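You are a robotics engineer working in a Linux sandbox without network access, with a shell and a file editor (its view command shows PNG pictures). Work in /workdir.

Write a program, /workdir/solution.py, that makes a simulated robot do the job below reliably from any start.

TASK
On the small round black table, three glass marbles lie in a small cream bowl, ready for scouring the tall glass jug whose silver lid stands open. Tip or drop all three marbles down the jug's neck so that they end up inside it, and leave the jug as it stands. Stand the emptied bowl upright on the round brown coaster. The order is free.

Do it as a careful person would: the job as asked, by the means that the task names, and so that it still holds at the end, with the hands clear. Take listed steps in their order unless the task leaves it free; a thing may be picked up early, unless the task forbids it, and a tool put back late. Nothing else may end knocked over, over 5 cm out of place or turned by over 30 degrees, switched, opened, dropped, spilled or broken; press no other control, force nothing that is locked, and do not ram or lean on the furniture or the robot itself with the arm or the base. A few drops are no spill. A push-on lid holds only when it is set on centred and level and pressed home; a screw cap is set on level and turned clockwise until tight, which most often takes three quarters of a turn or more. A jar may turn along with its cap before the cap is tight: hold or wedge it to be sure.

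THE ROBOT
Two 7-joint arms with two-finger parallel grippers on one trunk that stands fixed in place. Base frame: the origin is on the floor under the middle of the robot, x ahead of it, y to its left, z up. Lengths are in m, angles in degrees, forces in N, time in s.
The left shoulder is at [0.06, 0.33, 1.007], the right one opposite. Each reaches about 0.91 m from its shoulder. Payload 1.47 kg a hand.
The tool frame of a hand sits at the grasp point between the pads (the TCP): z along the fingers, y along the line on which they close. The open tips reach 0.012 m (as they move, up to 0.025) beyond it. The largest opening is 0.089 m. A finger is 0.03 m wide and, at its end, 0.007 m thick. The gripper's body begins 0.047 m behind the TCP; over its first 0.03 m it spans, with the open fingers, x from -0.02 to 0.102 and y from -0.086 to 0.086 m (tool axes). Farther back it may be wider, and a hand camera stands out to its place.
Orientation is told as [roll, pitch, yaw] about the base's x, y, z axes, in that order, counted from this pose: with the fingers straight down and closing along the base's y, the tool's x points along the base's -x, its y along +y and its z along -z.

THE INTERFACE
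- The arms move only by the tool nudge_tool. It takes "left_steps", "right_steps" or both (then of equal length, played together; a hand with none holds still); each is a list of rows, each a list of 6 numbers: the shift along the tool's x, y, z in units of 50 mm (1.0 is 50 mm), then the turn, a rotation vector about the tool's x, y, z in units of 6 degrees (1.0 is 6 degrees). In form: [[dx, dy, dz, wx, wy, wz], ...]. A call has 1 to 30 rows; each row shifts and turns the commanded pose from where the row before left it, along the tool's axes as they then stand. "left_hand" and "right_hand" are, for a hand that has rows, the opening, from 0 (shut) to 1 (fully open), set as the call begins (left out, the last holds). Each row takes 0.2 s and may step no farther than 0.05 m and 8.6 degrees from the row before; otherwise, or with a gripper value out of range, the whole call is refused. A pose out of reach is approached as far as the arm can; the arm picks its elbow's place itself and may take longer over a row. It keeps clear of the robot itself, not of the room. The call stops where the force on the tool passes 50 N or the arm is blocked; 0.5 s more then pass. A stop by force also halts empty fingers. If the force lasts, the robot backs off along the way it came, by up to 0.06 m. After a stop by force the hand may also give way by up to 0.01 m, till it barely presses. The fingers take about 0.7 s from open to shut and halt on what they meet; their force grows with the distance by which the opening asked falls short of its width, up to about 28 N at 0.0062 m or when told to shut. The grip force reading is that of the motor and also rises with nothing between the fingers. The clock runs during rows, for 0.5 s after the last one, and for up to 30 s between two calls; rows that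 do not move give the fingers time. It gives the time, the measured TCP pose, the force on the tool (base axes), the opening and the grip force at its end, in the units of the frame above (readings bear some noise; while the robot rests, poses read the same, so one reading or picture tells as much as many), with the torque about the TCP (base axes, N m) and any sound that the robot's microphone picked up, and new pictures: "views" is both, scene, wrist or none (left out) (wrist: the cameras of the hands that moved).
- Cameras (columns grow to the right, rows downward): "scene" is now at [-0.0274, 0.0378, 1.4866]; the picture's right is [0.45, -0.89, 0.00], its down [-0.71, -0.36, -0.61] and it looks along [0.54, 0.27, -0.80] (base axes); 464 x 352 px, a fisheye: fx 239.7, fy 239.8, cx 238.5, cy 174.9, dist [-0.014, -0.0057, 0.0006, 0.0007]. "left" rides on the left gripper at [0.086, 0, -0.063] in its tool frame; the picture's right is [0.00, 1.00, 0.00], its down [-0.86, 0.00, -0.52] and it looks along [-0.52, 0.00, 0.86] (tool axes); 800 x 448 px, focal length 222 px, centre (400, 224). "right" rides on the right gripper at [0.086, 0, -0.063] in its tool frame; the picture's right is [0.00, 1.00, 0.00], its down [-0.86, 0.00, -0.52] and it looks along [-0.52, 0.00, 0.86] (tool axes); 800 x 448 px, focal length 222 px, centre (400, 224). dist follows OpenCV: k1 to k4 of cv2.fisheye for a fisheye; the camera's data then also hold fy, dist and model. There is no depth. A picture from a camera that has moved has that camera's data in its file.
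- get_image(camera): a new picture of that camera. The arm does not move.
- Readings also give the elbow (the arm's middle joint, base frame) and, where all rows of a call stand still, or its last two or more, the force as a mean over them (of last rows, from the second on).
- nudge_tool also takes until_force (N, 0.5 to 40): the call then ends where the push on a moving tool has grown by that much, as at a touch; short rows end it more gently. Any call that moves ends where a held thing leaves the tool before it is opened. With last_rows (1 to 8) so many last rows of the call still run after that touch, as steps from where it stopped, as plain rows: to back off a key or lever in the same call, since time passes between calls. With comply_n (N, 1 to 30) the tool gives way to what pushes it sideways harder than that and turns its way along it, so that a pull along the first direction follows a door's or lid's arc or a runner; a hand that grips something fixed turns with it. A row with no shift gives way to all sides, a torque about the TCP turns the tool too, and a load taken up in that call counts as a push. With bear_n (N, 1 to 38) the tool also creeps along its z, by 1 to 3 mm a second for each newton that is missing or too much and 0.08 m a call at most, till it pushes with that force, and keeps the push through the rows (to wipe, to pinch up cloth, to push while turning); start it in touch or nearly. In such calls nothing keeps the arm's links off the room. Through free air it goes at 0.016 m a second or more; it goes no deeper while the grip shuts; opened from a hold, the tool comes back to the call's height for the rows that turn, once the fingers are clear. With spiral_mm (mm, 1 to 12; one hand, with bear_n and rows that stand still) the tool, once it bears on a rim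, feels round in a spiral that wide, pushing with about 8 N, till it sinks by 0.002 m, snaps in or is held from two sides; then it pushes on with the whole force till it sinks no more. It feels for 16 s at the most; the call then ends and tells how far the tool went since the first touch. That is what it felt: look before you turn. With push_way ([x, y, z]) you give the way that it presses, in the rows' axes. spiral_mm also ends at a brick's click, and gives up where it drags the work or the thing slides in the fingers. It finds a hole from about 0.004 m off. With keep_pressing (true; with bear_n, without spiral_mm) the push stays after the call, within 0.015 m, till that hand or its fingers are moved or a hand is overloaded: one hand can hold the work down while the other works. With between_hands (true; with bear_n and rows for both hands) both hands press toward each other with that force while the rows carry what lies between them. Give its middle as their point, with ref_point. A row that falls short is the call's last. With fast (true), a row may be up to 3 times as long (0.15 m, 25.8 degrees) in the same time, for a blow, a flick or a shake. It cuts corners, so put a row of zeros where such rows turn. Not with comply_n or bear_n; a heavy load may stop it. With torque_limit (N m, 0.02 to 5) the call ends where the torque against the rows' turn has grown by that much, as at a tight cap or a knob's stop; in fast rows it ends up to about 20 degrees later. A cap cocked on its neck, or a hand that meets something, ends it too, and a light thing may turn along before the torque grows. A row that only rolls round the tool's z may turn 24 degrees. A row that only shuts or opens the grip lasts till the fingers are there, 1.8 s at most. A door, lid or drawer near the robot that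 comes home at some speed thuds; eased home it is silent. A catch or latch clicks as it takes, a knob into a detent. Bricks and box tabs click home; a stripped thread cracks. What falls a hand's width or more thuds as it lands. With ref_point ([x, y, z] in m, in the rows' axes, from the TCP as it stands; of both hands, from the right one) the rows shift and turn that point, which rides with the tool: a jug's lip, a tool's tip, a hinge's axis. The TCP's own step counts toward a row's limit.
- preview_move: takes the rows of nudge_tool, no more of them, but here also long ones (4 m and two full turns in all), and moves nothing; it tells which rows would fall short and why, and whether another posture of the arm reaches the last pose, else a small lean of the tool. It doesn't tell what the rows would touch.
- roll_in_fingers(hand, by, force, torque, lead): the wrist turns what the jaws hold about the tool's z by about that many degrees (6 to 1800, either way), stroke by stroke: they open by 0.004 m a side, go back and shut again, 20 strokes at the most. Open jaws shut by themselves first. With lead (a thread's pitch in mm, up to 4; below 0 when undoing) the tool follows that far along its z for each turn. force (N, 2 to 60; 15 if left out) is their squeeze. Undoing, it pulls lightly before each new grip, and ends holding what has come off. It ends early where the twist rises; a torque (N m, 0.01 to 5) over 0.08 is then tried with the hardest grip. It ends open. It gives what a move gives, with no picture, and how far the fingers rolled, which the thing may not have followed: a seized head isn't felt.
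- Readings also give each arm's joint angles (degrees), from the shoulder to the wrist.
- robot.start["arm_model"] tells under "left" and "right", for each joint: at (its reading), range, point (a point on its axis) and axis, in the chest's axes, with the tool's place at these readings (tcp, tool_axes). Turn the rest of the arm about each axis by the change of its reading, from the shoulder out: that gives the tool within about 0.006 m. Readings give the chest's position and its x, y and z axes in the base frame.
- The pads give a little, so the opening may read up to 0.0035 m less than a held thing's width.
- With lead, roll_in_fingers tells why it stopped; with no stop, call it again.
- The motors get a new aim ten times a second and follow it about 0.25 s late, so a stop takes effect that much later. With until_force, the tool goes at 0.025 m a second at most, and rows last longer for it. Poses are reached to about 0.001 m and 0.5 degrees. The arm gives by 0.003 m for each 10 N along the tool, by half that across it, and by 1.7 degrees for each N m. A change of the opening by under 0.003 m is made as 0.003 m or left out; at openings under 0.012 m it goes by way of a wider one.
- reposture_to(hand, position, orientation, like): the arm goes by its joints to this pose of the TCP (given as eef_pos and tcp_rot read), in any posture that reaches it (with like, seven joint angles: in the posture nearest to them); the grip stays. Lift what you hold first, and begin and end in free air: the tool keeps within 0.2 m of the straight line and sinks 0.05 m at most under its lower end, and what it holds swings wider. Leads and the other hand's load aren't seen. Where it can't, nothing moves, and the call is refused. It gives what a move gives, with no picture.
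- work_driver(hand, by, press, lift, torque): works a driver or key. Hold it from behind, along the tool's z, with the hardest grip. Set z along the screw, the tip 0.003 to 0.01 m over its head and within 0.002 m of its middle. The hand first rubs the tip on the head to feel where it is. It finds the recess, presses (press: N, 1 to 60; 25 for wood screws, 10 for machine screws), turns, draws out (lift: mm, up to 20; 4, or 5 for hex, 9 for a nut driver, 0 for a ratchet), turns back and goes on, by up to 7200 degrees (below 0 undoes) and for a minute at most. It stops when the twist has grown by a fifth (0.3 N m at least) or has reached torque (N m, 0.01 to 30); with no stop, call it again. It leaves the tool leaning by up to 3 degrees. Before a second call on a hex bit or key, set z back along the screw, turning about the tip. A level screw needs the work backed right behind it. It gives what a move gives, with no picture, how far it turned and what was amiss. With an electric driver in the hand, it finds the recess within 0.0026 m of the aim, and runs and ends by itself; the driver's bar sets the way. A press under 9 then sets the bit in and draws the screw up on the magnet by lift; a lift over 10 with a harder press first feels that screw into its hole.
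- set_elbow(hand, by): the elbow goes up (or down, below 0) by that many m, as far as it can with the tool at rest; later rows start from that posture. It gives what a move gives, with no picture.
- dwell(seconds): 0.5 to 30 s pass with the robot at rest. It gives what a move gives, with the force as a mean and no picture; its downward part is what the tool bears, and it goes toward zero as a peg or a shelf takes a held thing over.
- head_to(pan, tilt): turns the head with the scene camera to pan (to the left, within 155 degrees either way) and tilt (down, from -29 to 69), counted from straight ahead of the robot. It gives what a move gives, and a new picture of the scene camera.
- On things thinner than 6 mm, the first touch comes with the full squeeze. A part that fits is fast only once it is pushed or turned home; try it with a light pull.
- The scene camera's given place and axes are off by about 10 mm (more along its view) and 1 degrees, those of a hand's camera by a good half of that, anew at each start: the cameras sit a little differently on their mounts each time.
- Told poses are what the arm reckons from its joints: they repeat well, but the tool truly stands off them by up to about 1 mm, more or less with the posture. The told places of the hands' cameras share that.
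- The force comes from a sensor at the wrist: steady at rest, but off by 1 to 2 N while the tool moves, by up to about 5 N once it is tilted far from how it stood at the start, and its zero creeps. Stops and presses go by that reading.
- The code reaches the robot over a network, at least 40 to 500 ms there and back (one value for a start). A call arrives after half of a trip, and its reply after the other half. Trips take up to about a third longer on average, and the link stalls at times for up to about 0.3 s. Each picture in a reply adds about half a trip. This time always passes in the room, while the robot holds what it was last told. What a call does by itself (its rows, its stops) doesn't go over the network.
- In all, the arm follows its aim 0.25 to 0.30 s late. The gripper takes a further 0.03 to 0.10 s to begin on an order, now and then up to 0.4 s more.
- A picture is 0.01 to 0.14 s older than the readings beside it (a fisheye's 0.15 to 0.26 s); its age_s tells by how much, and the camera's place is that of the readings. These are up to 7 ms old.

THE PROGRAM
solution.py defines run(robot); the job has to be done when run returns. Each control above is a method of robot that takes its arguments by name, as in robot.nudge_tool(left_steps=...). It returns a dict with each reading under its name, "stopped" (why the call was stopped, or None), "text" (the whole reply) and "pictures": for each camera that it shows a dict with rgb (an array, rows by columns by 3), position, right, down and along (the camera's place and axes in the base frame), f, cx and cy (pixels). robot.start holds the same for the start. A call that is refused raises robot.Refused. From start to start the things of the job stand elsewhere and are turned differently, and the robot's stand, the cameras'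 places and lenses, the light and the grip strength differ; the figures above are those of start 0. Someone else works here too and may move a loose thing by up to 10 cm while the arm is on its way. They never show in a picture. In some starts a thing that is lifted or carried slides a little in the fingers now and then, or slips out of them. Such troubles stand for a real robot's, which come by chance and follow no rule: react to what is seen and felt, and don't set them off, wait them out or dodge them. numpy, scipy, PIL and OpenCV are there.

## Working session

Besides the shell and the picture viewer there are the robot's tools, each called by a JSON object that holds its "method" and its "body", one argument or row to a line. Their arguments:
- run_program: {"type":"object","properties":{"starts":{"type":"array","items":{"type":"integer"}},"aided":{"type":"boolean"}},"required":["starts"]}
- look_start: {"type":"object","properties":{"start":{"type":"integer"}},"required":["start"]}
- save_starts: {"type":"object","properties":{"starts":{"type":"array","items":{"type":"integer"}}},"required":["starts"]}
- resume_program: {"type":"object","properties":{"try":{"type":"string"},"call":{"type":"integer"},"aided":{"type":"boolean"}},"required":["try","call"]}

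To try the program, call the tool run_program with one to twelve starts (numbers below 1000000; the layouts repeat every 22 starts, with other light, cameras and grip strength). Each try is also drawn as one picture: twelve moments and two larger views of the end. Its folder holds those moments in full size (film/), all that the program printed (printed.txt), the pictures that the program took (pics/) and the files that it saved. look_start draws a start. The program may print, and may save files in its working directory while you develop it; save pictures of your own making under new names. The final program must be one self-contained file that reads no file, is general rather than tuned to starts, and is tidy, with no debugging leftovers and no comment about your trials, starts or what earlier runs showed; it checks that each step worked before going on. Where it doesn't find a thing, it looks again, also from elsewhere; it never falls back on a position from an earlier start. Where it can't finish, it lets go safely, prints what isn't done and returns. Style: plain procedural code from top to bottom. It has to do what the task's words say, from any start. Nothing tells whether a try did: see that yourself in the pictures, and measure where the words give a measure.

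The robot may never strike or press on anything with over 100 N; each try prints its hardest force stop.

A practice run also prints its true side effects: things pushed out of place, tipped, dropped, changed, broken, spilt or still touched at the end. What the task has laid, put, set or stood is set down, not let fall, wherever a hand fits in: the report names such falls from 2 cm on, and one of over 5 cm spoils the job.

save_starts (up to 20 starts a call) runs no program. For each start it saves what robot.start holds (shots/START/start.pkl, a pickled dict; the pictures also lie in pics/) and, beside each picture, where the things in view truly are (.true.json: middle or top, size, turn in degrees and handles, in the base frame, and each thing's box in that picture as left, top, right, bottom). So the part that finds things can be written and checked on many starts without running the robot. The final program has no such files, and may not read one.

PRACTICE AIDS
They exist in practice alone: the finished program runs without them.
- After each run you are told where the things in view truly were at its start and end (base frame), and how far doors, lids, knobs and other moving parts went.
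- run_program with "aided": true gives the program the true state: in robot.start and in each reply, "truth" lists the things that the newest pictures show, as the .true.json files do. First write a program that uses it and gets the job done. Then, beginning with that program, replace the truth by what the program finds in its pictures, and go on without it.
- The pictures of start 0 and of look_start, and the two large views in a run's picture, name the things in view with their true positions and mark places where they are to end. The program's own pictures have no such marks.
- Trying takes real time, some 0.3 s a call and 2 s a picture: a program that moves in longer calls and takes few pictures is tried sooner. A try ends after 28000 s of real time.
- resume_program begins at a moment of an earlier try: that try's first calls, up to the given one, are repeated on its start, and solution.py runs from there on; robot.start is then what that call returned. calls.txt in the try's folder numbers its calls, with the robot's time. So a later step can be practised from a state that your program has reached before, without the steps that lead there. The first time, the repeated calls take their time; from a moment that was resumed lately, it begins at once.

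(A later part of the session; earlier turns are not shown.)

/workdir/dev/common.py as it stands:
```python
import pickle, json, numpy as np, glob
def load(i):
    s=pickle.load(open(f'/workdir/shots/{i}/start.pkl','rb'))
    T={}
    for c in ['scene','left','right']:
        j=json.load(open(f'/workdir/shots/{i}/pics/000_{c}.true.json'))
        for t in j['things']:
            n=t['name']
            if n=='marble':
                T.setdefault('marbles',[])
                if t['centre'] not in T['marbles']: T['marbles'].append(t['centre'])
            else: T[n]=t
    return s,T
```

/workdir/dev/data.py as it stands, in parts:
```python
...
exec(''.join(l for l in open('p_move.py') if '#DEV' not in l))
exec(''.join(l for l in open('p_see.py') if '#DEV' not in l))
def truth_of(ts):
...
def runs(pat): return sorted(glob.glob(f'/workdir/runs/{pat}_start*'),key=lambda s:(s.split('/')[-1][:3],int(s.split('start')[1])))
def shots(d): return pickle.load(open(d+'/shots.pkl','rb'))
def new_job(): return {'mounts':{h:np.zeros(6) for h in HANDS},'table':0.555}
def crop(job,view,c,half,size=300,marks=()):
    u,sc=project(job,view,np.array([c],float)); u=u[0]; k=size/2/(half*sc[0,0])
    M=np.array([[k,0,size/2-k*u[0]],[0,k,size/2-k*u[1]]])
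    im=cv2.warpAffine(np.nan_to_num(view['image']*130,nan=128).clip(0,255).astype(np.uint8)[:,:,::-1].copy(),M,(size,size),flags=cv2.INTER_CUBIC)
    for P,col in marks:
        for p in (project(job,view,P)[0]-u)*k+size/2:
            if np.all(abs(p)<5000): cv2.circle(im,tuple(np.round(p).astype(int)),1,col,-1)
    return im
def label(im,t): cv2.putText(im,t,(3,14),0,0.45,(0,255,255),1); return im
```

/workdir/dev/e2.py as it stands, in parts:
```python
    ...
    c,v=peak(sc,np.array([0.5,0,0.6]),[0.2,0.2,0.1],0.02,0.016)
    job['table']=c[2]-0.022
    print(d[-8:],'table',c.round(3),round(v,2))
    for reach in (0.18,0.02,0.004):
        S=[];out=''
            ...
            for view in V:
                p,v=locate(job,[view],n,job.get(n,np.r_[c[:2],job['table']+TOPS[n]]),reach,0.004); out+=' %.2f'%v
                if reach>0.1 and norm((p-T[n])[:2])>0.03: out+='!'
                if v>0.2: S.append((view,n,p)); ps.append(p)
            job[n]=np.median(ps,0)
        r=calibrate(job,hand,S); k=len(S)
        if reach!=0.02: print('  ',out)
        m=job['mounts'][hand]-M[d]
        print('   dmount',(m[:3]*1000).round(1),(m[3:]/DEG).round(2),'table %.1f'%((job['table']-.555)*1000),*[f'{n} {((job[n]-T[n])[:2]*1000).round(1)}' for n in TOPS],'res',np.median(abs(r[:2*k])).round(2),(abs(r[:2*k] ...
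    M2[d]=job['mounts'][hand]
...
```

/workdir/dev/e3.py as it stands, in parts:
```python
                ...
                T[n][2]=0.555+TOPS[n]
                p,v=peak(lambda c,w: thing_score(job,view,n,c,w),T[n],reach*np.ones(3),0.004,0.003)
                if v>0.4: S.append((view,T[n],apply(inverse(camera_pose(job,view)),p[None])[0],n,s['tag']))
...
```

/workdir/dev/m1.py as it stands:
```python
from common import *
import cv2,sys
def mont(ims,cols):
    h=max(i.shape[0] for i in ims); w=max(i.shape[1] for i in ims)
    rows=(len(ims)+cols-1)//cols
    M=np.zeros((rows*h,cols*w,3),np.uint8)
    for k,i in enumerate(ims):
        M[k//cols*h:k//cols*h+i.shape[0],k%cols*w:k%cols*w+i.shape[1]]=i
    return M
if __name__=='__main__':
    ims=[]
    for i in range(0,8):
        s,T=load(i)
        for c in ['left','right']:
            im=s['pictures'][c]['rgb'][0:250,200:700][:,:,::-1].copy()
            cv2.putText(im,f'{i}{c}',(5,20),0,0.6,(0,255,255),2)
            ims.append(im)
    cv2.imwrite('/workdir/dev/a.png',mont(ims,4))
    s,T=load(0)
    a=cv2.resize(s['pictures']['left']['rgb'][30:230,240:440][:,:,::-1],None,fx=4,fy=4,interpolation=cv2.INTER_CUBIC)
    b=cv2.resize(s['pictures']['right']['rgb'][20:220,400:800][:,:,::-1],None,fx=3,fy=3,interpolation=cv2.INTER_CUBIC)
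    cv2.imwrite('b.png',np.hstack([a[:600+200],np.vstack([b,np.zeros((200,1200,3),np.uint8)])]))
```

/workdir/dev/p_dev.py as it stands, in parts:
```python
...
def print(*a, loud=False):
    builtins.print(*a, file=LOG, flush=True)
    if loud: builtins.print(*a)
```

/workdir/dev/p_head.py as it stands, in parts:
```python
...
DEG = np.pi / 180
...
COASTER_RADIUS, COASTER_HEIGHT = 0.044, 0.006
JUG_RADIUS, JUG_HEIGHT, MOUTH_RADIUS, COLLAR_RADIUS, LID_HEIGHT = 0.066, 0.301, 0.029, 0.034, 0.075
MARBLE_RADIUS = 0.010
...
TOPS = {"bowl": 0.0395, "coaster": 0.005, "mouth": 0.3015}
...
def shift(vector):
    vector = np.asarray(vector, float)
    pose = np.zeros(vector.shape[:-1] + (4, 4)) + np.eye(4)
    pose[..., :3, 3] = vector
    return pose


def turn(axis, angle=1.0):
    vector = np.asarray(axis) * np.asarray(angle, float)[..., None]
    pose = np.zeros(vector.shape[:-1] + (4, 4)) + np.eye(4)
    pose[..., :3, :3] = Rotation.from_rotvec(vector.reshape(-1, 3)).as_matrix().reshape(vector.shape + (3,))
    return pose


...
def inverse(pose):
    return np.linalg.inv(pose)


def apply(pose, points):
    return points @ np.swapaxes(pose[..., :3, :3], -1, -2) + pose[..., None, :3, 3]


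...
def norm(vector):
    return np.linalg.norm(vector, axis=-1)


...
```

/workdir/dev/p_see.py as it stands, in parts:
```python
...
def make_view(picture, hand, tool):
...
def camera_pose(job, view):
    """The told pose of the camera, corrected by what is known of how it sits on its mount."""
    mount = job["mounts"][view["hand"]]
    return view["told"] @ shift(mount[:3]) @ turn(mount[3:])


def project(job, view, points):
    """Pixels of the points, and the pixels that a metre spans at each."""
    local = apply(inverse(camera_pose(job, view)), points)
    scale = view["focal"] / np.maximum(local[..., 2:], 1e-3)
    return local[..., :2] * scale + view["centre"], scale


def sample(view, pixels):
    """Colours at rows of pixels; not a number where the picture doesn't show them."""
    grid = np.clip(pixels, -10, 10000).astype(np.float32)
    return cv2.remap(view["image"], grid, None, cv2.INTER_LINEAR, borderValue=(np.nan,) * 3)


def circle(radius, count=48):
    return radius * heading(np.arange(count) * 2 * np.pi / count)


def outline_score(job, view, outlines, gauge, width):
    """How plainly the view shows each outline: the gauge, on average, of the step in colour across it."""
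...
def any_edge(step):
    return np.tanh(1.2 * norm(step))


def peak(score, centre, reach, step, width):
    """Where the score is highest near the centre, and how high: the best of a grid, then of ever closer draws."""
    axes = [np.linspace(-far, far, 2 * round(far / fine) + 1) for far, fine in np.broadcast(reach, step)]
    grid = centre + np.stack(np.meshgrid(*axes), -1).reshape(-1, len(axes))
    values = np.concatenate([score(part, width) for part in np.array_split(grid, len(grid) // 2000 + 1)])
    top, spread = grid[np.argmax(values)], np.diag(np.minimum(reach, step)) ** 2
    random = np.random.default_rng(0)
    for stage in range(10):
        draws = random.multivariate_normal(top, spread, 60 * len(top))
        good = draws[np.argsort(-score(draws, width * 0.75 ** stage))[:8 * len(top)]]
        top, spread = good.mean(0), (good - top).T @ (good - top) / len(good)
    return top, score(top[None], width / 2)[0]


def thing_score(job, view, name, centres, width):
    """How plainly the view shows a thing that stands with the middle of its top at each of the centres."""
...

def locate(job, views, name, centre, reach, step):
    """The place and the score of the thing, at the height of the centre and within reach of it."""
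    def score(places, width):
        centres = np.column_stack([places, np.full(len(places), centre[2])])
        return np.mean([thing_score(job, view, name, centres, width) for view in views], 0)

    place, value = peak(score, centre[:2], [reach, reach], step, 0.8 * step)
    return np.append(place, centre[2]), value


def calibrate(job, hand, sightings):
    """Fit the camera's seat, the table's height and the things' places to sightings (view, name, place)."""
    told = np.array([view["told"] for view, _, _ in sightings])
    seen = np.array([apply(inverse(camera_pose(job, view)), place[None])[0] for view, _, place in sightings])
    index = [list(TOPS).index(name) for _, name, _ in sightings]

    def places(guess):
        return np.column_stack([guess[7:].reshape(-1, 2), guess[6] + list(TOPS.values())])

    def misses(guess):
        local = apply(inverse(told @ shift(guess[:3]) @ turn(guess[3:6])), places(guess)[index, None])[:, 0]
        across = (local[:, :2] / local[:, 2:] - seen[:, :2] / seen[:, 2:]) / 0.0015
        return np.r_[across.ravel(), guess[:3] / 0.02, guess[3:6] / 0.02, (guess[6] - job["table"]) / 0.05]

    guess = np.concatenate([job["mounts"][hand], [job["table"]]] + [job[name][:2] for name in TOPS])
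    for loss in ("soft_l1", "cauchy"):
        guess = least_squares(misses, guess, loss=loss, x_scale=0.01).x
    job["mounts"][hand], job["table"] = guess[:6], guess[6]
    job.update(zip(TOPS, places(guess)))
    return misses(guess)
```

```bash
cd /workdir/dev && python3 - <<'EOF'
s=open('p_see.py').read()
s=s.replace("""    axes = [np.linspace(-far, far, 2 * round(far / fine) + 1) for far, fine in np.broadcast(reach, step)]
""","""    axes = [np.arange(-int(far / fine), int(far / fine) + 1) * fine for far, fine in zip(reach, step)]
""").replace("np.diag(np.minimum(reach, step)) ** 2","np.diag(step) ** 2")
a=s.index('def locate'); b=s.index('def calibrate')
s=s[:a]+'''def locate(job, views, name, centre, reach, step=0.004, depth=0.004):
    """The place and the score of the thing, within reach of the centre and at about its height."""
    def score(centres, width):
        return np.mean([thing_score(job, view, name, centres, width) for view in views], 0)

    return peak(score, centre, [reach, reach, 0], [step, step, depth], 0.8 * step)


'''+s[b:]
open('p_see.py','w').write(s)
EOF
cat > e4.py <<'EOF'
# mouth gauge test-bed with the true mounts
from data import *
M=pickle.load(open('mounts.pkl','rb')); C=[]
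for d in runs('00[4567]'):
    SH=shots(d); hand=SH[0]['hand']; job=new_job(); job['mounts'][hand]=M[d]; T={}
    for s in SH:
        T.update(truth_of(s['truth']))
        if s['tag'] in ('survey','tilt45') and s['hand']==hand and 'mouth' in T: C.append((d,s['tag'],job,make_view(s['pic'],hand,s['tool']),T['mouth'].copy()))
print(len(C), sorted({s['tag'] for s in shots(runs('005')[0])}))
def steps(job,view,outlines,width):
    pixels, scale = project(job, view, outlines)
    along = np.gradient(pixels, axis=1)
    outward = along[..., ::-1] * [-1, 1] * np.maximum(width * scale, 1) / (norm(along)[..., None] + 1e-9)
    return sample(view, pixels - outward) - sample(view, pixels + outward)
def mk(kind,k,ri=0.029,ro=0.034):
    def f(job,view,c,w):
        a=norm(steps(job,view,c[:,None]+circle(ri),w)); b=norm(steps(job,view,c[:,None]+circle(ro),w))
        v={'sum':lambda:(np.tanh(k*a)+np.tanh(k*b))/2,'hyp':lambda:np.tanh(k*np.hypot(a,b)),'max':lambda:np.tanh(k*np.maximum(a,b)),'in':lambda:np.tanh(k*a),'out':lambda:np.tanh(k*b)}[kind]()
        return np.nanmean(v,1)
    return f
if __name__=='__main__':
  for name,f in [('sum1.2',mk('sum',1.2)),('sum3',mk('sum',3)),('sum.3',mk('sum',.3)),('hyp1.2',mk('hyp',1.2)),('max1.2',mk('max',1.2)),('max3',mk('max',3)),('in',mk('in',2)),('out',mk('out',2))]:
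    for depth in (1e-6,0.003):
        out=f'{name:7s} depth {depth:.3f}'
        for tag in ('survey','tilt45'):
            E=[];R=[]
            for d,t,job,view,m in C:
                if t!=tag: continue
                p,v=peak(lambda c,w:f(job,view,c,w),m+[0.001,0.001,0],[0.012,0.012,0],[0.002,0.002,depth],0.002)
                cam=camera_pose(job,view)[:3,3]; ray=(m-cam)/norm(m-cam); e=p-m
                E.append(norm(e-ray*(e@ray))); R.append(e@ray)
            out+=f' | {tag} lat {np.round(np.percentile(E,[50,80,95,100])*1000,1)} range {np.round(np.percentile(R,[5,50,95])*1000,1)}'
        print(out,flush=True)
EOF
python3 e4.py
```

```text
85 ['above', 'back', 'end', 'high', 'lifted', 'off', 'overcoaster', 'pre', 'tilt45', 'tilt85', 'top']
sum1.2  depth 0.000 | survey lat [1.2 2.1 2.6 3.9] range [-0.5  0.3  1. ] | tilt45 lat [0.9 1.8 2.8 6.3] range [-0.7 -0.1  1. ]
sum1.2  depth 0.003 | survey lat [1.1 2.  3.7 4.9] range [-2.   5.9 12.8] | tilt45 lat [0.9 1.6 2.5 5.9] range [0.1 2.3 5.3]
sum3    depth 0.000 | survey lat [1.3 2.2 3.  4. ] range [-0.9  0.2  1.2] | tilt45 lat [0.9 1.7 2.9 5.2] range [-0.7 -0.1  0.9]
sum3    depth 0.003 | survey lat [1.3 2.2 3.8 7.8] range [-4.9  6.6 19.9] | tilt45 lat [0.8 1.5 2.5 5.8] range [0.8 2.8 6.3]
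sum.3   depth 0.000 | survey lat [1.1 1.9 2.5 3.9] range [-0.6  0.3  1. ] | tilt45 lat [0.9 1.7 2.6 3.4] range [-0.8 -0.1  1. ]
sum.3   depth 0.003 | survey lat [1.  2.1 2.5 7. ] range [-4.1  3.4  9.9] | tilt45 lat [0.9 1.6 2.4 5.8] range [-0.8  1.6  4.8]
hyp1.2  depth 0.000 | survey lat [1.1 2.3 5.5 7.4] range [-0.6  0.4  1.2] | tilt45 lat [1.1 3.3 5.7 7.3] range [-1.7 -0.1  1.2]
hyp1.2  depth 0.003 | survey lat [ 1.1  2.3  5.4 10.4] range [-6.6  2.5 11.7] | tilt45 lat [1.1 2.5 5.2 9.7] range [-1.9  1.8  4.5]
max1.2  depth 0.000 | survey lat [1.2 2.4 5.2 7.4] range [-0.7  0.4  1.2] | tilt45 lat [1.1 4.1 5.8 7.3] range [-1.6 -0.   1. ]
max1.2  depth 0.003 | survey lat [ 1.3  2.4  6.5 11.5] range [-6.   2.2 10.7] | tilt45 lat [1.1 4.  5.5 7.3] range [-1.6  1.2  4. ]
max3    depth 0.000 | survey lat [1.4 3.4 6.4 7. ] range [-1.1  0.3  1.9] | tilt45 lat [ 2.2  4.6  7.5 10.6] range [-3.2 -0.1  1.2]
max3    depth 0.003 | survey lat [ 1.6  3.3  7.7 11. ] range [-9.9  1.3 18.5] | tilt45 lat [1.7 4.7 7.5 9.4] range [-7.2  1.7  6.1]
in      depth 0.000 | survey lat [2.5 3.8 5.4 6.5] range [-1.4  0.3  2.6] | tilt45 lat [1.1 3.6 4.7 6.4] range [-3.5 -0.1  1. ]
in      depth 0.003 | survey lat [2.2 4.  6.2 8.6] range [-21.9  -5.9  15.3] | tilt45 lat [1.3 2.5 4.4 7.3] range [-9.7 -0.5  3.9]
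out     depth 0.000 | survey lat [1.6 3.  5.3 7.7] range [-2.1 -0.   1.1] | tilt45 lat [ 3.6  6.2  7.8 10.4] range [-2.5 -0.3  3.3]
out     depth 0.003 | survey lat [1.6 2.3 3.8 5.5] range [-1.3  8.5 48.5] | tilt45 lat [2.  4.9 6.4 7.4] range [-7.6  4.7 19.7]
```

```bash
cd /workdir/dev && cat > e5.py <<'EOF'
from e4 import *
# radial profile of edge strength about the best centre
f=mk('sum',.3); P={}
for d,t,job,view,m in C:
    p,v=peak(lambda c,w:f(job,view,c,w),m,[0.004,0.004,0],[0.002,0.002,1e-6],0.002); P[id(view)]=p
rs=np.arange(0.026,0.037,0.0005)
print('r    ',(rs*1000).round(1))
for tag in ('survey','tilt45'):
    prof=np.mean([np.nanmean(norm(steps(job,view,P[id(view)]+np.array([circle(r) for r in rs]),0)),1) for d,t,job,view,m in C if t==tag],0)
    print(tag,prof.round(2))
for tag in ('survey','tilt45'):
  for dz in (-0.002,-0.001,0,0.001,0.002):
    E=[];S=[]
    for d,t,job,view,m in C:
        if t!=tag: continue
        p,v=peak(lambda c,w:f(job,view,c,w),m+dz*Z,[0.004,0.004,0],[0.002,0.002,1e-6],0.002)
        away=(m-camera_pose(job,view)[:3,3])[:2]; away/=norm(away); E.append([(p-m)[:2]@away,*(p-m)[:2]]); S.append(v)
    print(tag,dz,np.median(E,0).round(4),np.mean(S).round(4))
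EOF
python3 e5.py
```

```text
85 ['above', 'back', 'end', 'high', 'lifted', 'off', 'overcoaster', 'pre', 'tilt45', 'tilt85', 'top']
r     [26.  26.5 27.  27.5 28.  28.5 29.  29.5 30.  30.5 31.  31.5 32.  32.5
 33.  33.5 34.  34.5 35.  35.5 36.  36.5]
survey [0.28 0.33 0.4  0.48 0.58 0.65 0.68 0.64 0.55 0.46 0.41 0.44 0.54 0.64
 0.72 0.75 0.72 0.63 0.52 0.41 0.32 0.25]
tilt45 [0.14 0.14 0.16 0.2  0.31 0.5  0.63 0.52 0.3  0.15 0.11 0.14 0.21 0.32
 0.43 0.45 0.36 0.2  0.12 0.09 0.09 0.08]
survey -0.002 [0.002  0.001  0.0003] 0.2046
survey -0.001 [0.0014 0.0008 0.0002] 0.2035
survey 0 [0.0008 0.0005 0.0002] 0.2014
survey 0.001 [-0.      0.0004 -0.0002] 0.1986
survey 0.002 [-0.0007  0.0004 -0.0004] 0.1954
tilt45 -0.002 [ 0.0015 -0.0003  0.0007] 0.2011
tilt45 -0.001 [ 0.0006 -0.      0.0004] 0.2008
tilt45 0 [-0.0002  0.0001  0.0003] 0.1943
tilt45 0.001 [-0.0008  0.0002 -0.    ] 0.1813
tilt45 0.002 [-0.0015 -0.0005  0.0004] 0.1656
```

```bash
cd /workdir/dev && sed -i 's/0.029, 0.034, 0.075/0.0289, 0.0333, 0.075/' p_head.py && sed -i 's/np.tanh(1.2 \* norm(step))/np.tanh(0.9 * norm(step))/' p_see.py && sed -i "s/,reach,0.004); out/,reach,depth=1e-6 if n=='mouth' else 0.004); p2=p; out/" e2.py && python3 - <<'EOF'
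s=open('/workdir/dev/e2.py').read()
s=s.replace("job[n]=np.median(ps,0)","job[n]=np.median(ps,0)")
s=s.replace("if reach!=0.02: print('  ',out)","if reach<0.01 or '!' in out: print('  ',out)").replace("        print('   dmount'","        if reach<0.1: print('   dmount'")
open('/workdir/dev/e2.py','w').write(s)
EOF
python3 e2.py
```

```text
Traceback (most recent call last):
  File "/workdir/dev/e2.py", line 8, in <module>
    c,v=peak(sc,np.array([0.5,0,0.6]),[0.2,0.2,0.1],0.02,0.016)
        ~~~~^^^^^^^^^^^^^^^^^^^^^^^^^^^^^^^^^^^^^^^^^^^^^^^^^^^
  File "<string>", line 67, in peak
TypeError: 'float' object is not iterable
```

```bash
cd /workdir/dev && sed -i 's/\[0.2,0.2,0.1\],0.02,0.016/[0.2,0.2,0.1],[0.02]*3,0.016/' e2.py && sed -i 's/reach\*np.ones(3),0.004,0.003/reach*np.ones(3),[0.004]*3,0.003/' e3.py; python3 e2.py
```

```text
_start25 table [0.466 0.007 0.577] 0.39
   dmount [-0.1  0.6 -0.3] [ 0.05 -0.03  0.01] table 1.1 bowl [-0.2  0.3] coaster [-0.4  0.3] mouth [ 0.2 -0.5] res 0.25 0 2.0s
    bowl 0.94 0.89 0.82 0.88 0.94 coaster 0.81 0.80 0.79 0.30 0.80 mouth 0.55 0.63 0.58 0.58 0.52
   dmount [-0.1  0.7 -0.3] [ 0.05 -0.03  0.01] table 1.2 bowl [-0.2  0.3] coaster [-0.5  0.3] mouth [ 0.1 -0.5] res 0.25 0 2.3s
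_start27 table [0.433 0.032 0.585] 0.37
   dmount [-1.3 -0.  -1.9] [0.   0.15 0.05] table 0.3 bowl [-0.2 -1.4] coaster [ 1.1 -1.1] mouth [ 0.6 -0.7] res 0.24 0 2.1s
    bowl 0.94 0.88 0.87 0.88 0.65 coaster 0.92 0.73 0.93 0.93 0.94 mouth 0.64 0.65 0.68 0.71 0.53
   dmount [-1.5 -0.3 -2.4] [-0.03  0.18  0.05] table -0.1 bowl [-0.2 -1.5] coaster [ 1.3 -1.2] mouth [ 0.4 -0.6] res 0.24 0 2.4s
_start29 table [ 0.48  -0.012  0.587] 0.33
   dmount [ 1.7  1.5 -0.3] [ 0.17 -0.18  0.09] table 0.4 bowl [1.4 0.8] coaster [0.4 1.6] mouth [-0.2 -0.6] res 0.28 0 2.2s
    bowl 0.98 0.96 0.97 0.99 0.96 coaster 0.91 0.89 0.77 0.64 0.78 mouth 0.64 0.64 0.58 0.65 0.49
   dmount [ 1.7  1.4 -0.5] [ 0.17 -0.19  0.1 ] table 0.2 bowl [1.4 0.9] coaster [0.4 1.5] mouth [-0.2 -0.7] res 0.27 0 2.5s
_start31 table [ 0.576 -0.085  0.581] 0.38
    bowl 0.94 0.67 0.83 0.55 0.96 coaster 0.21! 0.80 0.79 0.81 0.81 mouth 0.61 0.53 0.52 0.46 0.51
   dmount [-2.8 -3.  -2.2] [-0.31  0.33 -0.21] table 1.2 bowl [ 0.4 -0.2] coaster [-0.3  1.1] mouth [-0.7 -0.2] res 0.25 0 2.1s
    bowl 0.94 0.67 0.83 0.55 0.96 coaster 0.04 0.80 0.79 0.81 0.81 mouth 0.68 0.53 0.54 0.47 0.50
   dmount [-2.8 -3.  -2.2] [-0.32  0.32 -0.2 ] table 1.2 bowl [ 0.4 -0.3] coaster [-0.3  1. ] mouth [-0.6 -0. ] res 0.32 0 2.4s
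_start33 table [ 0.481 -0.028  0.577] 0.43
   dmount [ 3.1 -1.8 -1.8] [-0.16 -0.29 -0.  ] table -2.1 bowl [1.6 2.1] coaster [0.  1.4] mouth [ 1.  -0.2] res 0.29 2 2.0s
    bowl 0.95 0.98 0.98 0.83 0.97 coaster 0.78 0.83 0.83 0.79 0.80 mouth 0.52 0.63 0.57 0.59 0.58
   dmount [ 3.1 -1.8 -1.9] [-0.16 -0.29 -0.  ] table -2.1 bowl [1.7 2.2] coaster [0.  1.4] mouth [ 1.  -0.2] res 0.32 2 2.3s
_start34 table [0.509 0.005 0.563] 0.31
    bowl 0.84 0.97 0.93 0.80 0.67! coaster 0.84 0.84 0.87 0.86 0.86 mouth 0.57 0.53 0.39 0.45 0.50
   dmount [-0.9  0.1 -1.2] [0.01 0.07 0.01] table 0.4 bowl [ 0.7 -0.8] coaster [ 1.1 -0.3] mouth [ 1.4 -0.6] res 0.28 1 2.1s
    bowl 0.85 0.97 0.93 0.80 0.24 coaster 0.84 0.85 0.87 0.86 0.86 mouth 0.61 0.55 0.43 0.48 0.63
   dmount [-0.6 -0.1 -1.1] [-0.02  0.04 -0.  ] table 0.5 bowl [ 0.7 -0.7] coaster [ 1.1 -0.3] mouth [ 1.4 -0.6] res 0.28 1 2.4s
_start36 table [ 0.488 -0.04   0.557] 0.39
   dmount [  0.7   3.  -14.5] [ 0.3  -0.12 -0.04] table -10.9 bowl [3.8 4.5] coaster [-2.9  1.9] mouth [ 0.9 -4.6] res 0.22 4 2.1s
    bowl 0.96 0.98 0.98 0.99 0.96 coaster 0.81 0.84 0.79 0.83 0.83 mouth 0.40 0.52 0.44 0.37 0.38
   dmount [  1.1   3.1 -14.2] [ 0.31 -0.15 -0.05] table -10.8 bowl [3.6 4.6] coaster [-2.8  1.9] mouth [ 0.8 -4.5] res 0.21 4 2.4s
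_start40 table [0.411 0.072 0.578] 0.58
    bowl 0.92 0.79 0.84 0.64 0.93 coaster 0.73 0.73 0.25! 0.79 0.72 mouth 0.59 0.51 0.56 0.59 0.59
   dmount [ 1.2 -1.3 -1.1] [-0.16 -0.08 -0.13] table -2.2 bowl [-1.  -2.3] coaster [ 0.1 -0.9] mouth [-0.5  0.8] res 0.2 1 1.9s
    bowl 0.92 0.79 0.84 0.64 0.93 coaster 0.73 0.73 0.10 0.79 0.72 mouth 0.59 0.50 0.55 0.57 0.58
   dmount [ 1.2 -1.4 -1.1] [-0.16 -0.08 -0.13] table -2.2 bowl [-1.  -2.3] coaster [ 0.  -0.8] mouth [-0.5  0.8] res 0.19 1 2.2s
_start43 table [0.564 0.009 0.566] 0.41
   dmount [-0.7 -4.7 -5.8] [-0.44  0.04  0.14] table -4.9 bowl [-1.8  0.5] coaster [ 1.2 -0.5] mouth [2.7 2. ] res 0.24 4 1.9s
    bowl 0.97 0.96 0.94 0.97 0.97 coaster 0.79 0.79 0.78 0.75 0.78 mouth 0.50 0.44 0.51 0.49 0.45
   dmount [-0.9 -4.8 -6.2] [-0.45  0.05  0.13] table -5.2 bowl [-1.9  0.4] coaster [ 1.3 -0.5] mouth [2.8 2.2] res 0.25 4 2.2s
_start46 table [ 0.572 -0.008  0.566] 0.42
   dmount [-4.3 -0.2 -7.7] [-0.04  0.43  0.14] table -5.5 bowl [-2.8 -0.4] coaster [ 2.5 -1.1] mouth [1.7 5.3] res 0.3 3 2.1s
    bowl 0.99 0.68 0.97 0.98 0.98 coaster 0.82 0.82 0.84 0.79 0.83 mouth 0.55 0.53 0.33 0.47 0.50
   dmount [ -5.1  -0.7 -10.2] [-0.11  0.5   0.18] table -7.4 bowl [-3.6 -0.8] coaster [ 2.9 -1.5] mouth [2.4 6.3] res 0.39 3 2.4s
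```

```bash
cd /workdir/dev && python3 - <<'EOF'
s=open('p_see.py').read()
a=s.index('def locate'); b=s.index('def calibrate')
s=s[:a]+'''def locate(job, views, name, centre, reach, rise=0.0, step=0.004):
    """The place and the score of the thing, within reach of the centre and within rise of its height."""
    def score(centres, width):
        return np.mean([thing_score(job, view, name, centres, width) for view in views], 0)

    return peak(score, centre, [reach, reach, rise], [step, step, max(step, 0.005)], 0.8 * step)


'''+s[b:]
open('p_see.py','w').write(s)
s=open('e2.py').read()
s=s.replace(",reach,depth=1e-6 if n=='mouth' else 0.004)",",reach,rise)").replace("for reach in (0.18,0.02,0.004):","for reach,rise in ((0.18,0),(0.02,0.025),(0.004,0)):").replace("c[2]-0.022","c[2]-0.019+float(sys.argv[1])")
s=s.replace("if reach<0.01 or '!' in out: print('  ',out)","").replace("if reach<0.1: print","if reach<0.01: print").replace("print(d[-8:],'table',c.round(3),round(v,2))","print(d[-2:],end='')")
open('e2.py','w').write(s)
EOF
python3 e2.py -0.015; python3 e2.py 0.015; python3 e2.py 0
```

```text
25   dmount [0.1 2.  0.9] [ 0.19 -0.05  0.03] table 2.3 bowl [-0.1  0.7] coaster [-0.8  0.3] mouth [-0.4 -1.2] res 0.25 0 2.6s
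27   dmount [-0.6  0.8 -0.7] [0.08 0.09 0.05] table 1.4 bowl [-0.1 -1. ] coaster [ 0.7 -1.1] mouth [ 0.9 -1. ] res 0.34 0 2.6s
29   dmount [2.  0.7 0.7] [ 0.11 -0.2   0.1 ] table 1.0 bowl [1.2 0.6] coaster [0.7 1.6] mouth [-0.1 -0.4] res 0.24 0 2.6s
31   dmount [-3.  -1.9 -1.7] [-0.23  0.35 -0.15] table 1.8 bowl [ 0.5 -0. ] coaster [-0.6  1. ] mouth [-0.2 -0.3] res 0.35 0 2.6s
33   dmount [ 2.2 -4.  -0.3] [-0.38 -0.21  0.  ] table -0.6 bowl [1.2 1.8] coaster [0.6 1.3] mouth [-1.1  0.5] res 0.32 2 2.4s
34   dmount [0.4 1.  0.8] [ 0.08 -0.05 -0.02] table 2.4 bowl [ 0.9 -0.1] coaster [ 0.4 -0.1] mouth [ 1.9 -1.3] res 0.31 2 2.4s
36   dmount [ -53.    62.5 -339. ] [3.34 2.6  0.46] table -360.2 bowl [77.2 85.8] coaster [-116.6   76.1] mouth [ 90.2 181.6] res 0.42 6 2.5s
40   dmount [-0.6 -1.   1.9] [-0.13  0.09 -0.11] table 0.6 bowl [-0.4 -1.3] coaster [-0.8 -0.8] mouth [-0.4 -1.8] res 0.24 2 2.4s
43   dmount [-0.4 -0.8  0.9] [-0.06  0.03  0.16] table 1.5 bowl [0.2 1.8] coaster [-0.1  0.8] mouth [ 0.3 -0. ] res 0.2 1 2.5s
46   dmount [-2.1 -2.3 -4.2] [-0.26  0.22  0.17] table -2.4 bowl [-1.9  0.4] coaster [ 1.4 -0.5] mouth [2.1 3.7] res 0.28 2 2.3s
25   dmount [0.1 2.  0.9] [ 0.19 -0.05  0.03] table 2.3 bowl [-0.1  0.7] coaster [-0.8  0.3] mouth [-0.4 -1.2] res 0.25 0 2.4s
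27   dmount [-0.6  0.9 -0.7] [0.08 0.09 0.05] table 1.4 bowl [-0.1 -1. ] coaster [ 0.7 -1.1] mouth [ 0.9 -1.1] res 0.33 0 2.2s
29   dmount [1.8 0.5 0.9] [ 0.08 -0.18  0.11] table 1.1 bowl [1.2 0.5] coaster [0.7 1.7] mouth [-0.  -0.3] res 0.25 1 2.2s
31   dmount [-3.  -1.9 -1.7] [-0.23  0.35 -0.15] table 1.8 bowl [ 0.5 -0. ] coaster [-0.6  0.9] mouth [-0.2 -0.3] res 0.35 0 2.1s
33   dmount [ 3.6 -2.2 -1.1] [-0.2  -0.33 -0.02] table -1.4 bowl [1.4 1.9] coaster [0.3 1.4] mouth [0.5 0.4] res 0.23 1 2.2s
34   dmount [0.4 1.  0.8] [ 0.09 -0.05 -0.02] table 2.5 bowl [ 0.9 -0.1] coaster [ 0.5 -0.1] mouth [ 1.9 -1.3] res 0.29 2 2.3s
36   dmount [-0.3  1.1 -0.3] [ 0.1   0.01 -0.03] table 1.5 bowl [1.  1.1] coaster [0.1 0.4] mouth [0.1 0.9] res 0.18 3 1.9s
40   dmount [-0.4 -1.3  2.8] [-0.16  0.08 -0.13] table 1.6 bowl [-0.1 -0.9] coaster [-1.2 -0.7] mouth [-0.8 -3. ] res 0.24 1 2.0s
43   dmount [-0.4 -0.8  0.9] [-0.06  0.02  0.16] table 1.5 bowl [0.2 1.8] coaster [-0.1  0.9] mouth [ 0.3 -0.1] res 0.18 1 2.1s
46   dmount [-2.1 -2.4 -4.4] [-0.27  0.23  0.17] table -2.4 bowl [-1.8  0.3] coaster [ 1.5 -0.5] mouth [2.1 3.8] res 0.29 2 2.1s
25   dmount [0.1 2.  0.9] [ 0.2  -0.04  0.04] table 2.3 bowl [-0.1  0.8] coaster [-0.8  0.3] mouth [-0.4 -1.2] res 0.26 0 2.2s
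27   dmount [-0.6  0.9 -0.8] [0.08 0.09 0.05] table 1.4 bowl [-0.1 -1. ] coaster [ 0.7 -1.1] mouth [ 0.9 -1.1] res 0.32 0 2.1s
29   dmount [1.7 1.6 0.3] [ 0.19 -0.17  0.1 ] table 0.6 bowl [1.3 0.7] coaster [0.6 1.6] mouth [-0.5 -0.6] res 0.21 0 2.1s
31   dmount [-3.1 -1.9 -1.7] [-0.23  0.35 -0.16] table 1.8 bowl [ 0.5 -0. ] coaster [-0.6  1. ] mouth [-0.2 -0.3] res 0.34 0 2.1s
33   dmount [ 2.4 -4.2 -0.7] [-0.39 -0.22  0.  ] table -1.0 bowl [1.3 1.8] coaster [0.5 1.3] mouth [-0.9  0.4] res 0.32 2 2.1s
34   dmount [0.5 1.  0.9] [ 0.08 -0.05 -0.02] table 2.4 bowl [ 0.9 -0.1] coaster [ 0.5 -0.1] mouth [ 1.9 -1.3] res 0.29 2 2.1s
36   dmount [-0.3  1.1 -0.3] [ 0.1   0.01 -0.02] table 1.4 bowl [1.  1.1] coaster [0.1 0.4] mouth [0.  0.9] res 0.2 3 2.2s
40   dmount [ 0.6 -1.1 -0.6] [-0.14 -0.02 -0.12] table -1.6 bowl [-0.9 -2.1] coaster [-0.2 -0.9] mouth [-0.5 -0. ] res 0.24 2 2.2s
43   dmount [-0.4 -0.8  0.9] [-0.07  0.03  0.16] table 1.5 bowl [0.3 1.8] coaster [-0.1  0.9] mouth [ 0.3 -0. ] res 0.17 1 2.2s
46   dmount [-2.1 -2.4 -4.3] [-0.27  0.22  0.17] table -2.4 bowl [-1.8  0.3] coaster [ 1.4 -0.5] mouth [2.1 3.7] res 0.28 2 2.2s
```

```bash
cd /workdir/dev && python3 - <<'EOF'
s=open('p_see.py').read()
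a=s.index('    def misses'); b=s.index('    job["mounts"][hand], job["table"] =')
s=s[:a]+'''    def misses(guess):
        local = apply(inverse(told @ shift(guess[:3]) @ turn(guess[3:6])), places(guess)[index, None])[:, 0]
        across = (local[:, :2] / local[:, 2:] - seen[:, :2] / seen[:, 2:]) / 0.0015
        return np.column_stack([across, near * (local[:, 2] - seen[:, 2]) / 0.0012])

    def residuals(guess, softness):
        miss = misses(guess)
        miss /= (1 + norm(miss)[:, None] ** 2) ** softness
        return np.r_[miss.ravel(), guess[:3] / 0.008, guess[3:6] / 0.01, (guess[6] - job["table"]) / 0.05]

    guess = np.concatenate([job["mounts"][hand], [job["table"]]] + [job[name][:2] for name in TOPS])
    for softness in (0.25, 0.42):
        guess = least_squares(residuals, guess, x_scale=0.01, args=(softness,)).x
'''+s[b:]
s=s.replace("""    index = [list(TOPS).index(name) for _, name, _ in sightings]
""","""    index = [list(TOPS).index(name) for _, name, _ in sightings]
    near = np.array([name == "bowl" for _, name, _ in sightings]) & (seen[:, 2] < 0.25)
""")
open('p_see.py','w').write(s)
s=open('e2.py').read()
s=s.replace("np.median(abs(r[:2*k])).round(2),(abs(r[:2*k])>3).sum()","np.median(norm(r)).round(2),(norm(r)>4).sum(),k")
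s=s.replace("    M2[d]=","""    s=[s for s in SH if s['tag']=='pre'][0]; view=make_view(s['pic'],hand,s['tool']); p,v=locate(job,[view],'bowl',job['bowl'],0.1); e=p-job['bowl']
    r=calibrate(job,hand,S+[(view,'bowl',p)]); m=job['mounts'][hand]-M[d]
    print('     dmount',(m[:3]*1000).round(1),(m[3:]/DEG).round(2),'table %.1f'%((job['table']-.555)*1000),*[f'{n} {((job[n]-T[n])[:2]*1000).round(1)}' for n in TOPS],'pre %.2f'%v,(e*1000).round(1),r[-1].round(1))
    M2[d]=""")
open('e2.py','w').write(s)
EOF
python3 e2.py -0.015
cat > c3.py <<'EOF'
from data import *
M=pickle.load(open('mounts.pkl','rb')); ims=[]
lid=shift([0.034,0,0.0035])@turn(Y,100*DEG)@shift([-0.034,0,0])
L=np.concatenate([apply(lid,circle(0.034)-0.003*Z),apply(lid,circle(0.034)+0.014*Z),apply(lid,np.array([[0,0,0.04]]))])
H=np.array([[.034,0,-.025],[.07,0,-.015],[.09,0,-.04],[.06,0,-.19]]); H=np.concatenate([np.linspace(a,b,8) for a,b in zip(H[:-1],H[1:])])
for d in runs('007')[:4]:
    SH=shots(d); T=truth_of(SH[0]['truth']); T.update(truth_of(SH[2]['truth'])); hand=SH[0]['hand']
    job=new_job(); job['mounts'][hand]=M[d]
    V=[make_view(s['pic'],hand,s['tool']) for s in SH if s['tag'] in('survey','tilt45')]
    F=shift(T['mouth'])@turn(Z,T['lid'])
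    ims+=[label(crop(job,v,apply(F,np.array([[0.05,0,0]]))[0],0.1,330,[(apply(F,L),(0,255,0)),(apply(F,H),(0,0,255))]),d[-2:]) for v in V]
cv2.imwrite('a.png',mont(ims,6))
EOF
python3 c3.py
```

```text
25   dmount [ 0.3  1.8 -0.5] [ 0.14 -0.1  -0.12] table 2.4 bowl [-0.1  0.1] coaster [-0.5  0.4] mouth [-1.  -0.9] res 0.45 0 15 2.5s
     dmount [ 0.1  0.4 -0.4] [ 0.   -0.07 -0.09] table 1.3 bowl [-0.1 -0.4] coaster [-0.2  0.4] mouth [-0.4  0.4] pre 0.81 [-0.6 -1.5 -0.9] [-0.1 -0.2  0.2]
27   dmount [-0.7  0.7 -1.2] [0.07 0.1  0.03] table 1.2 bowl [-0.1 -1.1] coaster [ 0.9 -1.1] mouth [ 0.9 -0.9] res 0.46 0 15 2.2s
     dmount [-0.7  0.7 -1.6] [0.07 0.1  0.04] table 1.1 bowl [-0.1 -1.1] coaster [ 0.9 -1.1] mouth [ 0.8 -0.9] pre 0.81 [-0.5  0.6 -1. ] [ 0.2 -0.  -0.6]
29   dmount [ 1.7  1.4 -0.8] [ 0.17 -0.18  0.08] table -0.0 bowl [1.4 1. ] coaster [0.2 1.5] mouth [-0.2 -0.8] res 0.33 0 15 2.3s
     dmount [1.6 0.1 0.5] [ 0.03 -0.17  0.08] table 1.1 bowl [1.1 0.5] coaster [0.6 1.6] mouth [ 0.1 -0.2] pre 0.86 [-1.3 -0.3  2.1] [-0.  -0.1 -0.1]
31   dmount [-2.4 -3.2 -2.2] [-0.33  0.28 -0.21] table 0.9 bowl [ 0.4 -0.3] coaster [-0.4  1.1] mouth [-0.7 -0.1] res 0.43 0 14 2.4s
     dmount [-2.9 -3.5 -1.3] [-0.35  0.33 -0.21] table 2.4 bowl [0.9 0.2] coaster [-1.   1.1] mouth [-0.2 -0.5] pre 0.85 [1.7 0.2 2.4] [ 1.5  5.6 -0.1]
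33   dmount [ 3.6 -2.3 -1.3] [-0.21 -0.32 -0.04] table -1.5 bowl [1.4 1.9] coaster [0.2 1.3] mouth [0.5 0.4] res 0.42 1 15 2.3s
     dmount [3.4 0.6 0.8] [ 0.05 -0.29 -0.03] table 1.1 bowl [0.7 1.2] coaster [0.9 1.1] mouth [-0.7  1. ] pre 0.91 [ 0.  -3.2  3.7] [-6.6 -0.9 -1.7]
34   dmount [-0.6  2.2  1.7] [ 0.21  0.06 -0.04] table 2.7 bowl [0.9 0.1] coaster [ 0.3 -0.1] mouth [ 2.6 -1.4] res 0.51 3 15 2.5s
     dmount [-1.5  0.6 -0. ] [0.07 0.14 0.01] table 1.3 bowl [ 0.8 -0.2] coaster [ 0.7 -0.2] mouth [ 1.6 -0.8] pre 0.87 [-0.9  0.5 -3. ] [-0.1 -0.1  0.2]
36   dmount [-0.6 -5.8 -7. ] [-0.54  0.03  0.11] table -5.0 bowl [2.4 2.5] coaster [-1.5  0.9] mouth [42.4 84.2] res 0.41 0 12 2.2s
     dmount [ 0.1 -0.6 -0.6] [-0.06 -0.04  0.02] table 1.3 bowl [1.1 1.1] coaster [0.  0.4] mouth [40.2 84.7] pre 0.86 [ 2.5  2.  12.1] [-0.  0.  0.]
40   dmount [ 0.1 -2.   0.4] [-0.24  0.02 -0.14] table -0.3 bowl [-0.6 -1.8] coaster [-0.7 -0.9] mouth [-0.5 -1.1] res 0.32 1 14 2.4s
     dmount [-0.6 -0.6  2.4] [-0.02  0.12  0.12] table 0.3 bowl [-0.9 -0.3] coaster [-0.9 -1. ] mouth [ 0.3 -2. ] pre 0.81 [0.8 3.  2.6] [-0.1  0.3  0.3]
43   dmount [-0.4 -1.2  0.5] [-0.11  0.03  0.08] table 1.2 bowl [0.2 1.5] coaster [0.2 0.7] mouth [0.4 0.1] res 0.33 1 15 2.3s
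     dmount [-1.3 -0.3  0.8] [-0.01  0.12  0.08] table 0.9 bowl [0.3 1.6] coaster [0.2 0.7] mouth [ 0.1 -0.2] pre 0.82 [ 1.1 -0.2  0. ] [-0.   0.1  0.1]
46   dmount [3.8 1.  1.5] [ 0.09 -0.36  0.01] table 2.2 bowl [0.1 1.2] coaster [0.3 0.5] mouth [ 0.5 -0.9] res 0.32 1 15 2.5s
     dmount [ 0.8  1.  -0.8] [ 0.09 -0.06  0.03] table 1.1 bowl [-0.2  0.7] coaster [0.8 0.2] mouth [2.  0.8] pre 0.85 [ 1.2 -3.3 -2.9] [-0.2  0.  -0.4]
```

View /workdir/dev/a.png

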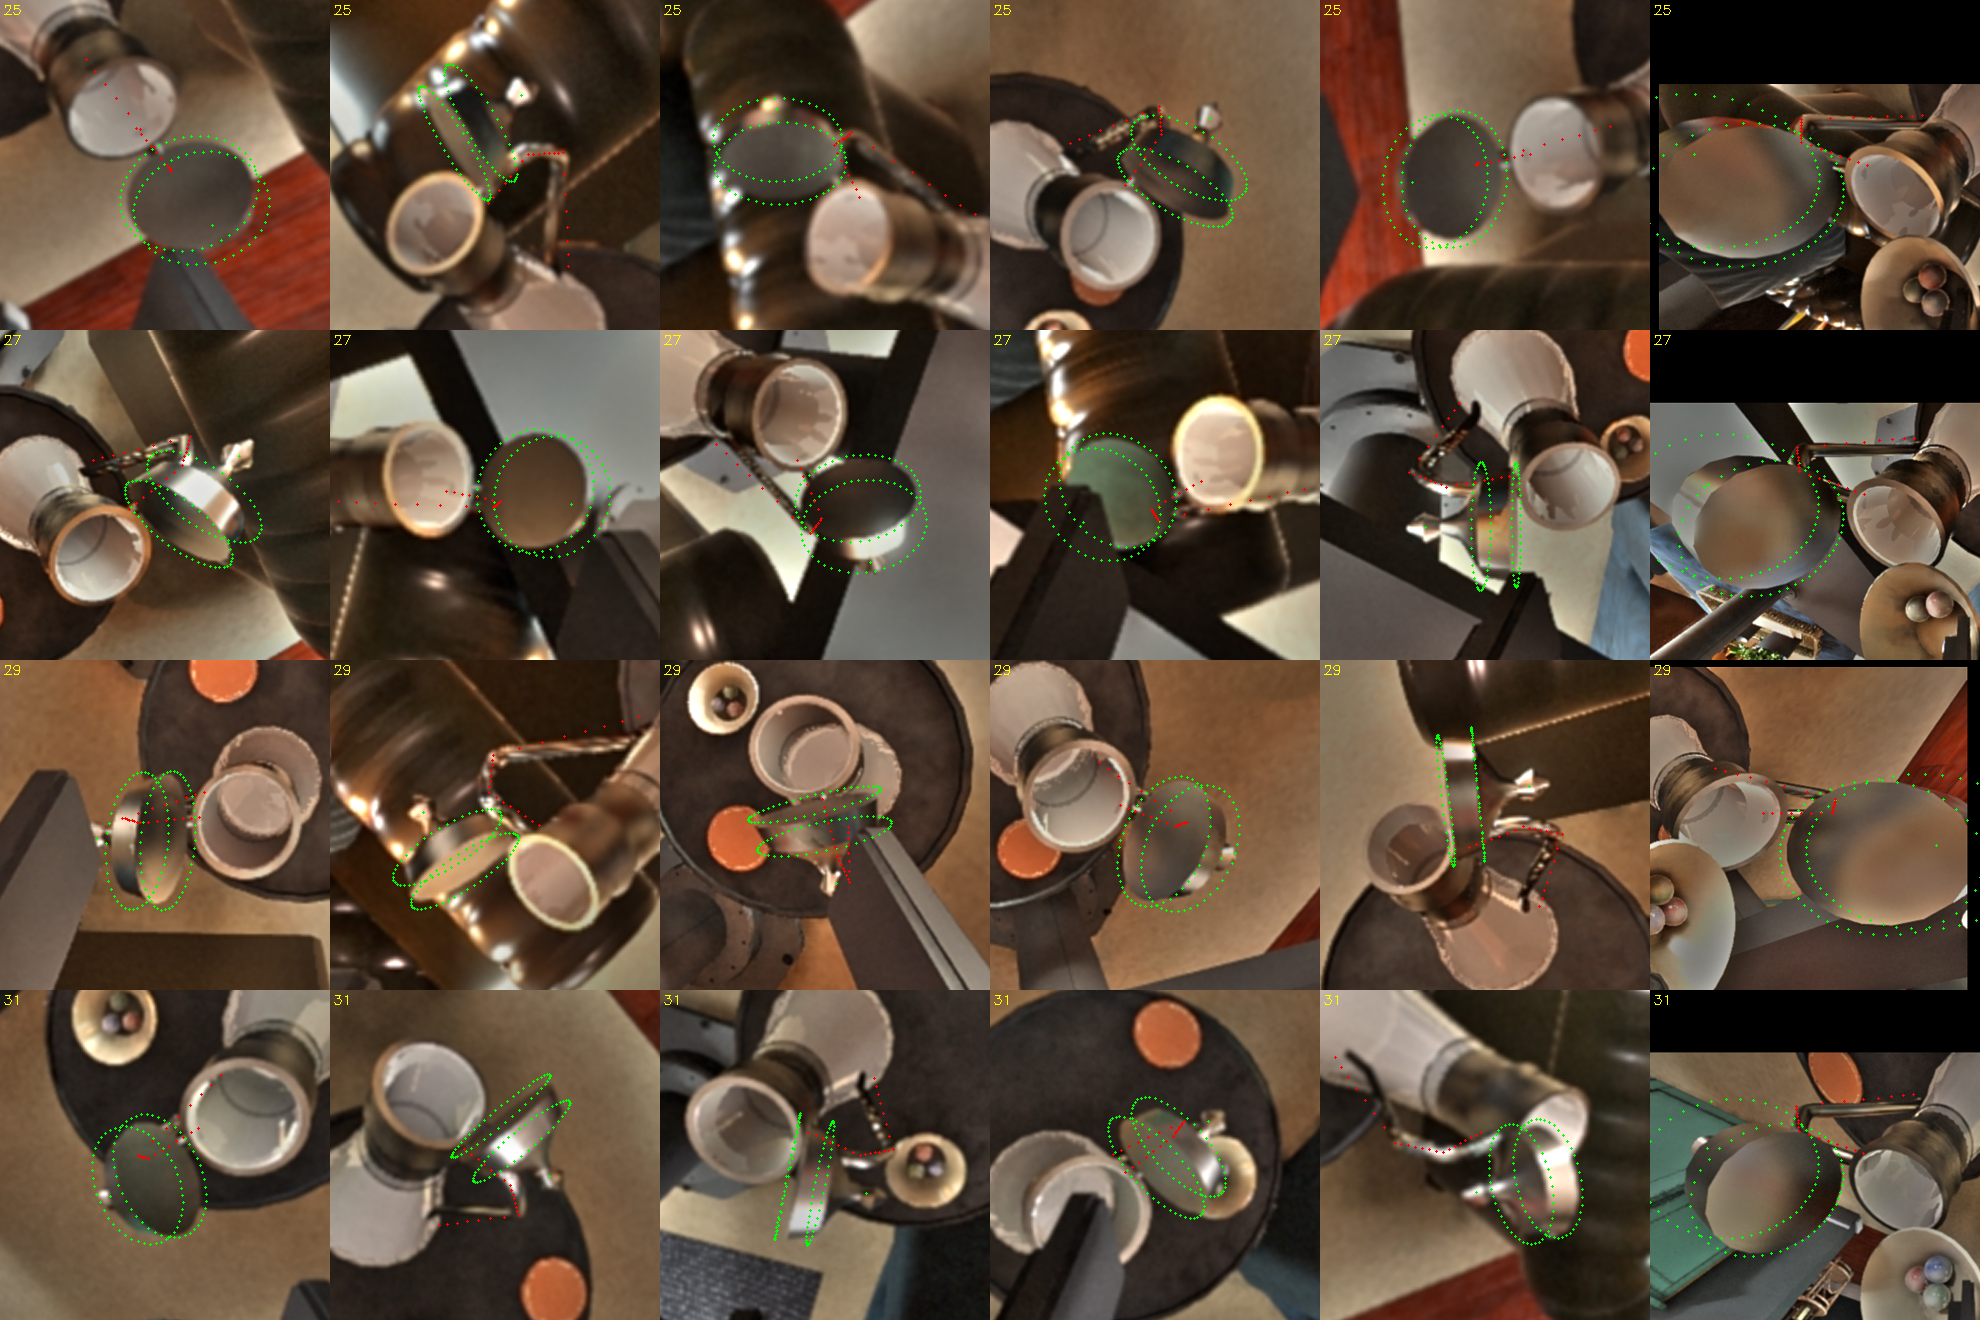

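```bash
cd /workdir/dev && python3 - <<'EOF'
s=open('p_see.py').read()
s=s.replace("""        across = (local[:, :2] / local[:, 2:] - seen[:, :2] / seen[:, 2:]) / 0.0015
""","""        across = (local[:, :2] * seen[:, 2:] / local[:, 2:] - seen[:, :2]) / 0.001
""")
open('p_see.py','w').write(s)
EOF
cat > e6.py <<'EOF'
from data import *
M=pickle.load(open('mounts.pkl','rb')); C=[]
for d in runs('00[4567]'):
    SH=shots(d); hand=SH[0]['hand']; job=new_job(); job['mounts'][hand]=M[d]; T={}
    for s in SH:
        T.update(truth_of(s['truth']))
        if s['tag'] in ('survey','above','high','overjug') and s['hand']==hand and 'mouth' in T: C.append((d,s['tag'],job,make_view(s['pic'],hand,s['tool']),T['mouth'].copy(),T['lid']))
def ring(p): return apply(shift(np.column_stack([p[:,0],0*p[:,0],p[:,1]]))@turn(Y,p[:,3]),p[:,2,None,None]*circle(1))
if __name__=='__main__':
    def sc(p,w): return np.mean([outline_score(job,view,apply(shift(m)@turn(Z,l),ring(p)),any_edge,w) for d,t,job,view,m,l in C[::2]],0)
    for c in ([0.037,0.038,0.031,100*DEG],[0.052,0.035,0.031,100*DEG]):
        p,v=peak(sc,np.array(c),[0.002,0.002,0.002,0],[0.002,0.002,0.002,0.03],0.001); print(p[:3].round(4),p[3]/DEG,v)
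    def bar(p): 
        a=np.column_stack([p[:,0],0*p[:,0],-0.045+0*p[:,0]]); b=np.column_stack([p[:,1],0*p[:,0],-0.17+0*p[:,0]])
        return a[:,None]+(b-a)[:,None]*np.linspace(0,1,20)[:,None]
    def sc(p,w): return np.mean([outline_score(job,view,apply(shift(m)@turn(Z,l),bar(p)),any_edge,0.0035) for d,t,job,view,m,l in C],0)
    for b in (0.05,0.055,0.06,0.065): print(b,sc(np.array([[a,b] for a in np.arange(0.076,0.096,0.002)]),0).round(2))
EOF
python3 e6.py
```

```text
[0.0398 0.036  0.0316] 100.43412000400342 0.3354862090614107
[0.0533 0.0316 0.0288] 101.77169906723347 0.2459727555513382
0.05 [0.32 0.32 0.32 0.31 0.32 0.32 0.32 0.32 0.33 0.33 0.32]
0.055 [0.32 0.32 0.32 0.31 0.31 0.31 0.3  0.3  0.31 0.3  0.29]
0.06 [0.31 0.3  0.3  0.29 0.29 0.28 0.28 0.28 0.28 0.27 0.26]
0.065 [0.29 0.28 0.27 0.27 0.26 0.26 0.26 0.26 0.25 0.25 0.23]
```

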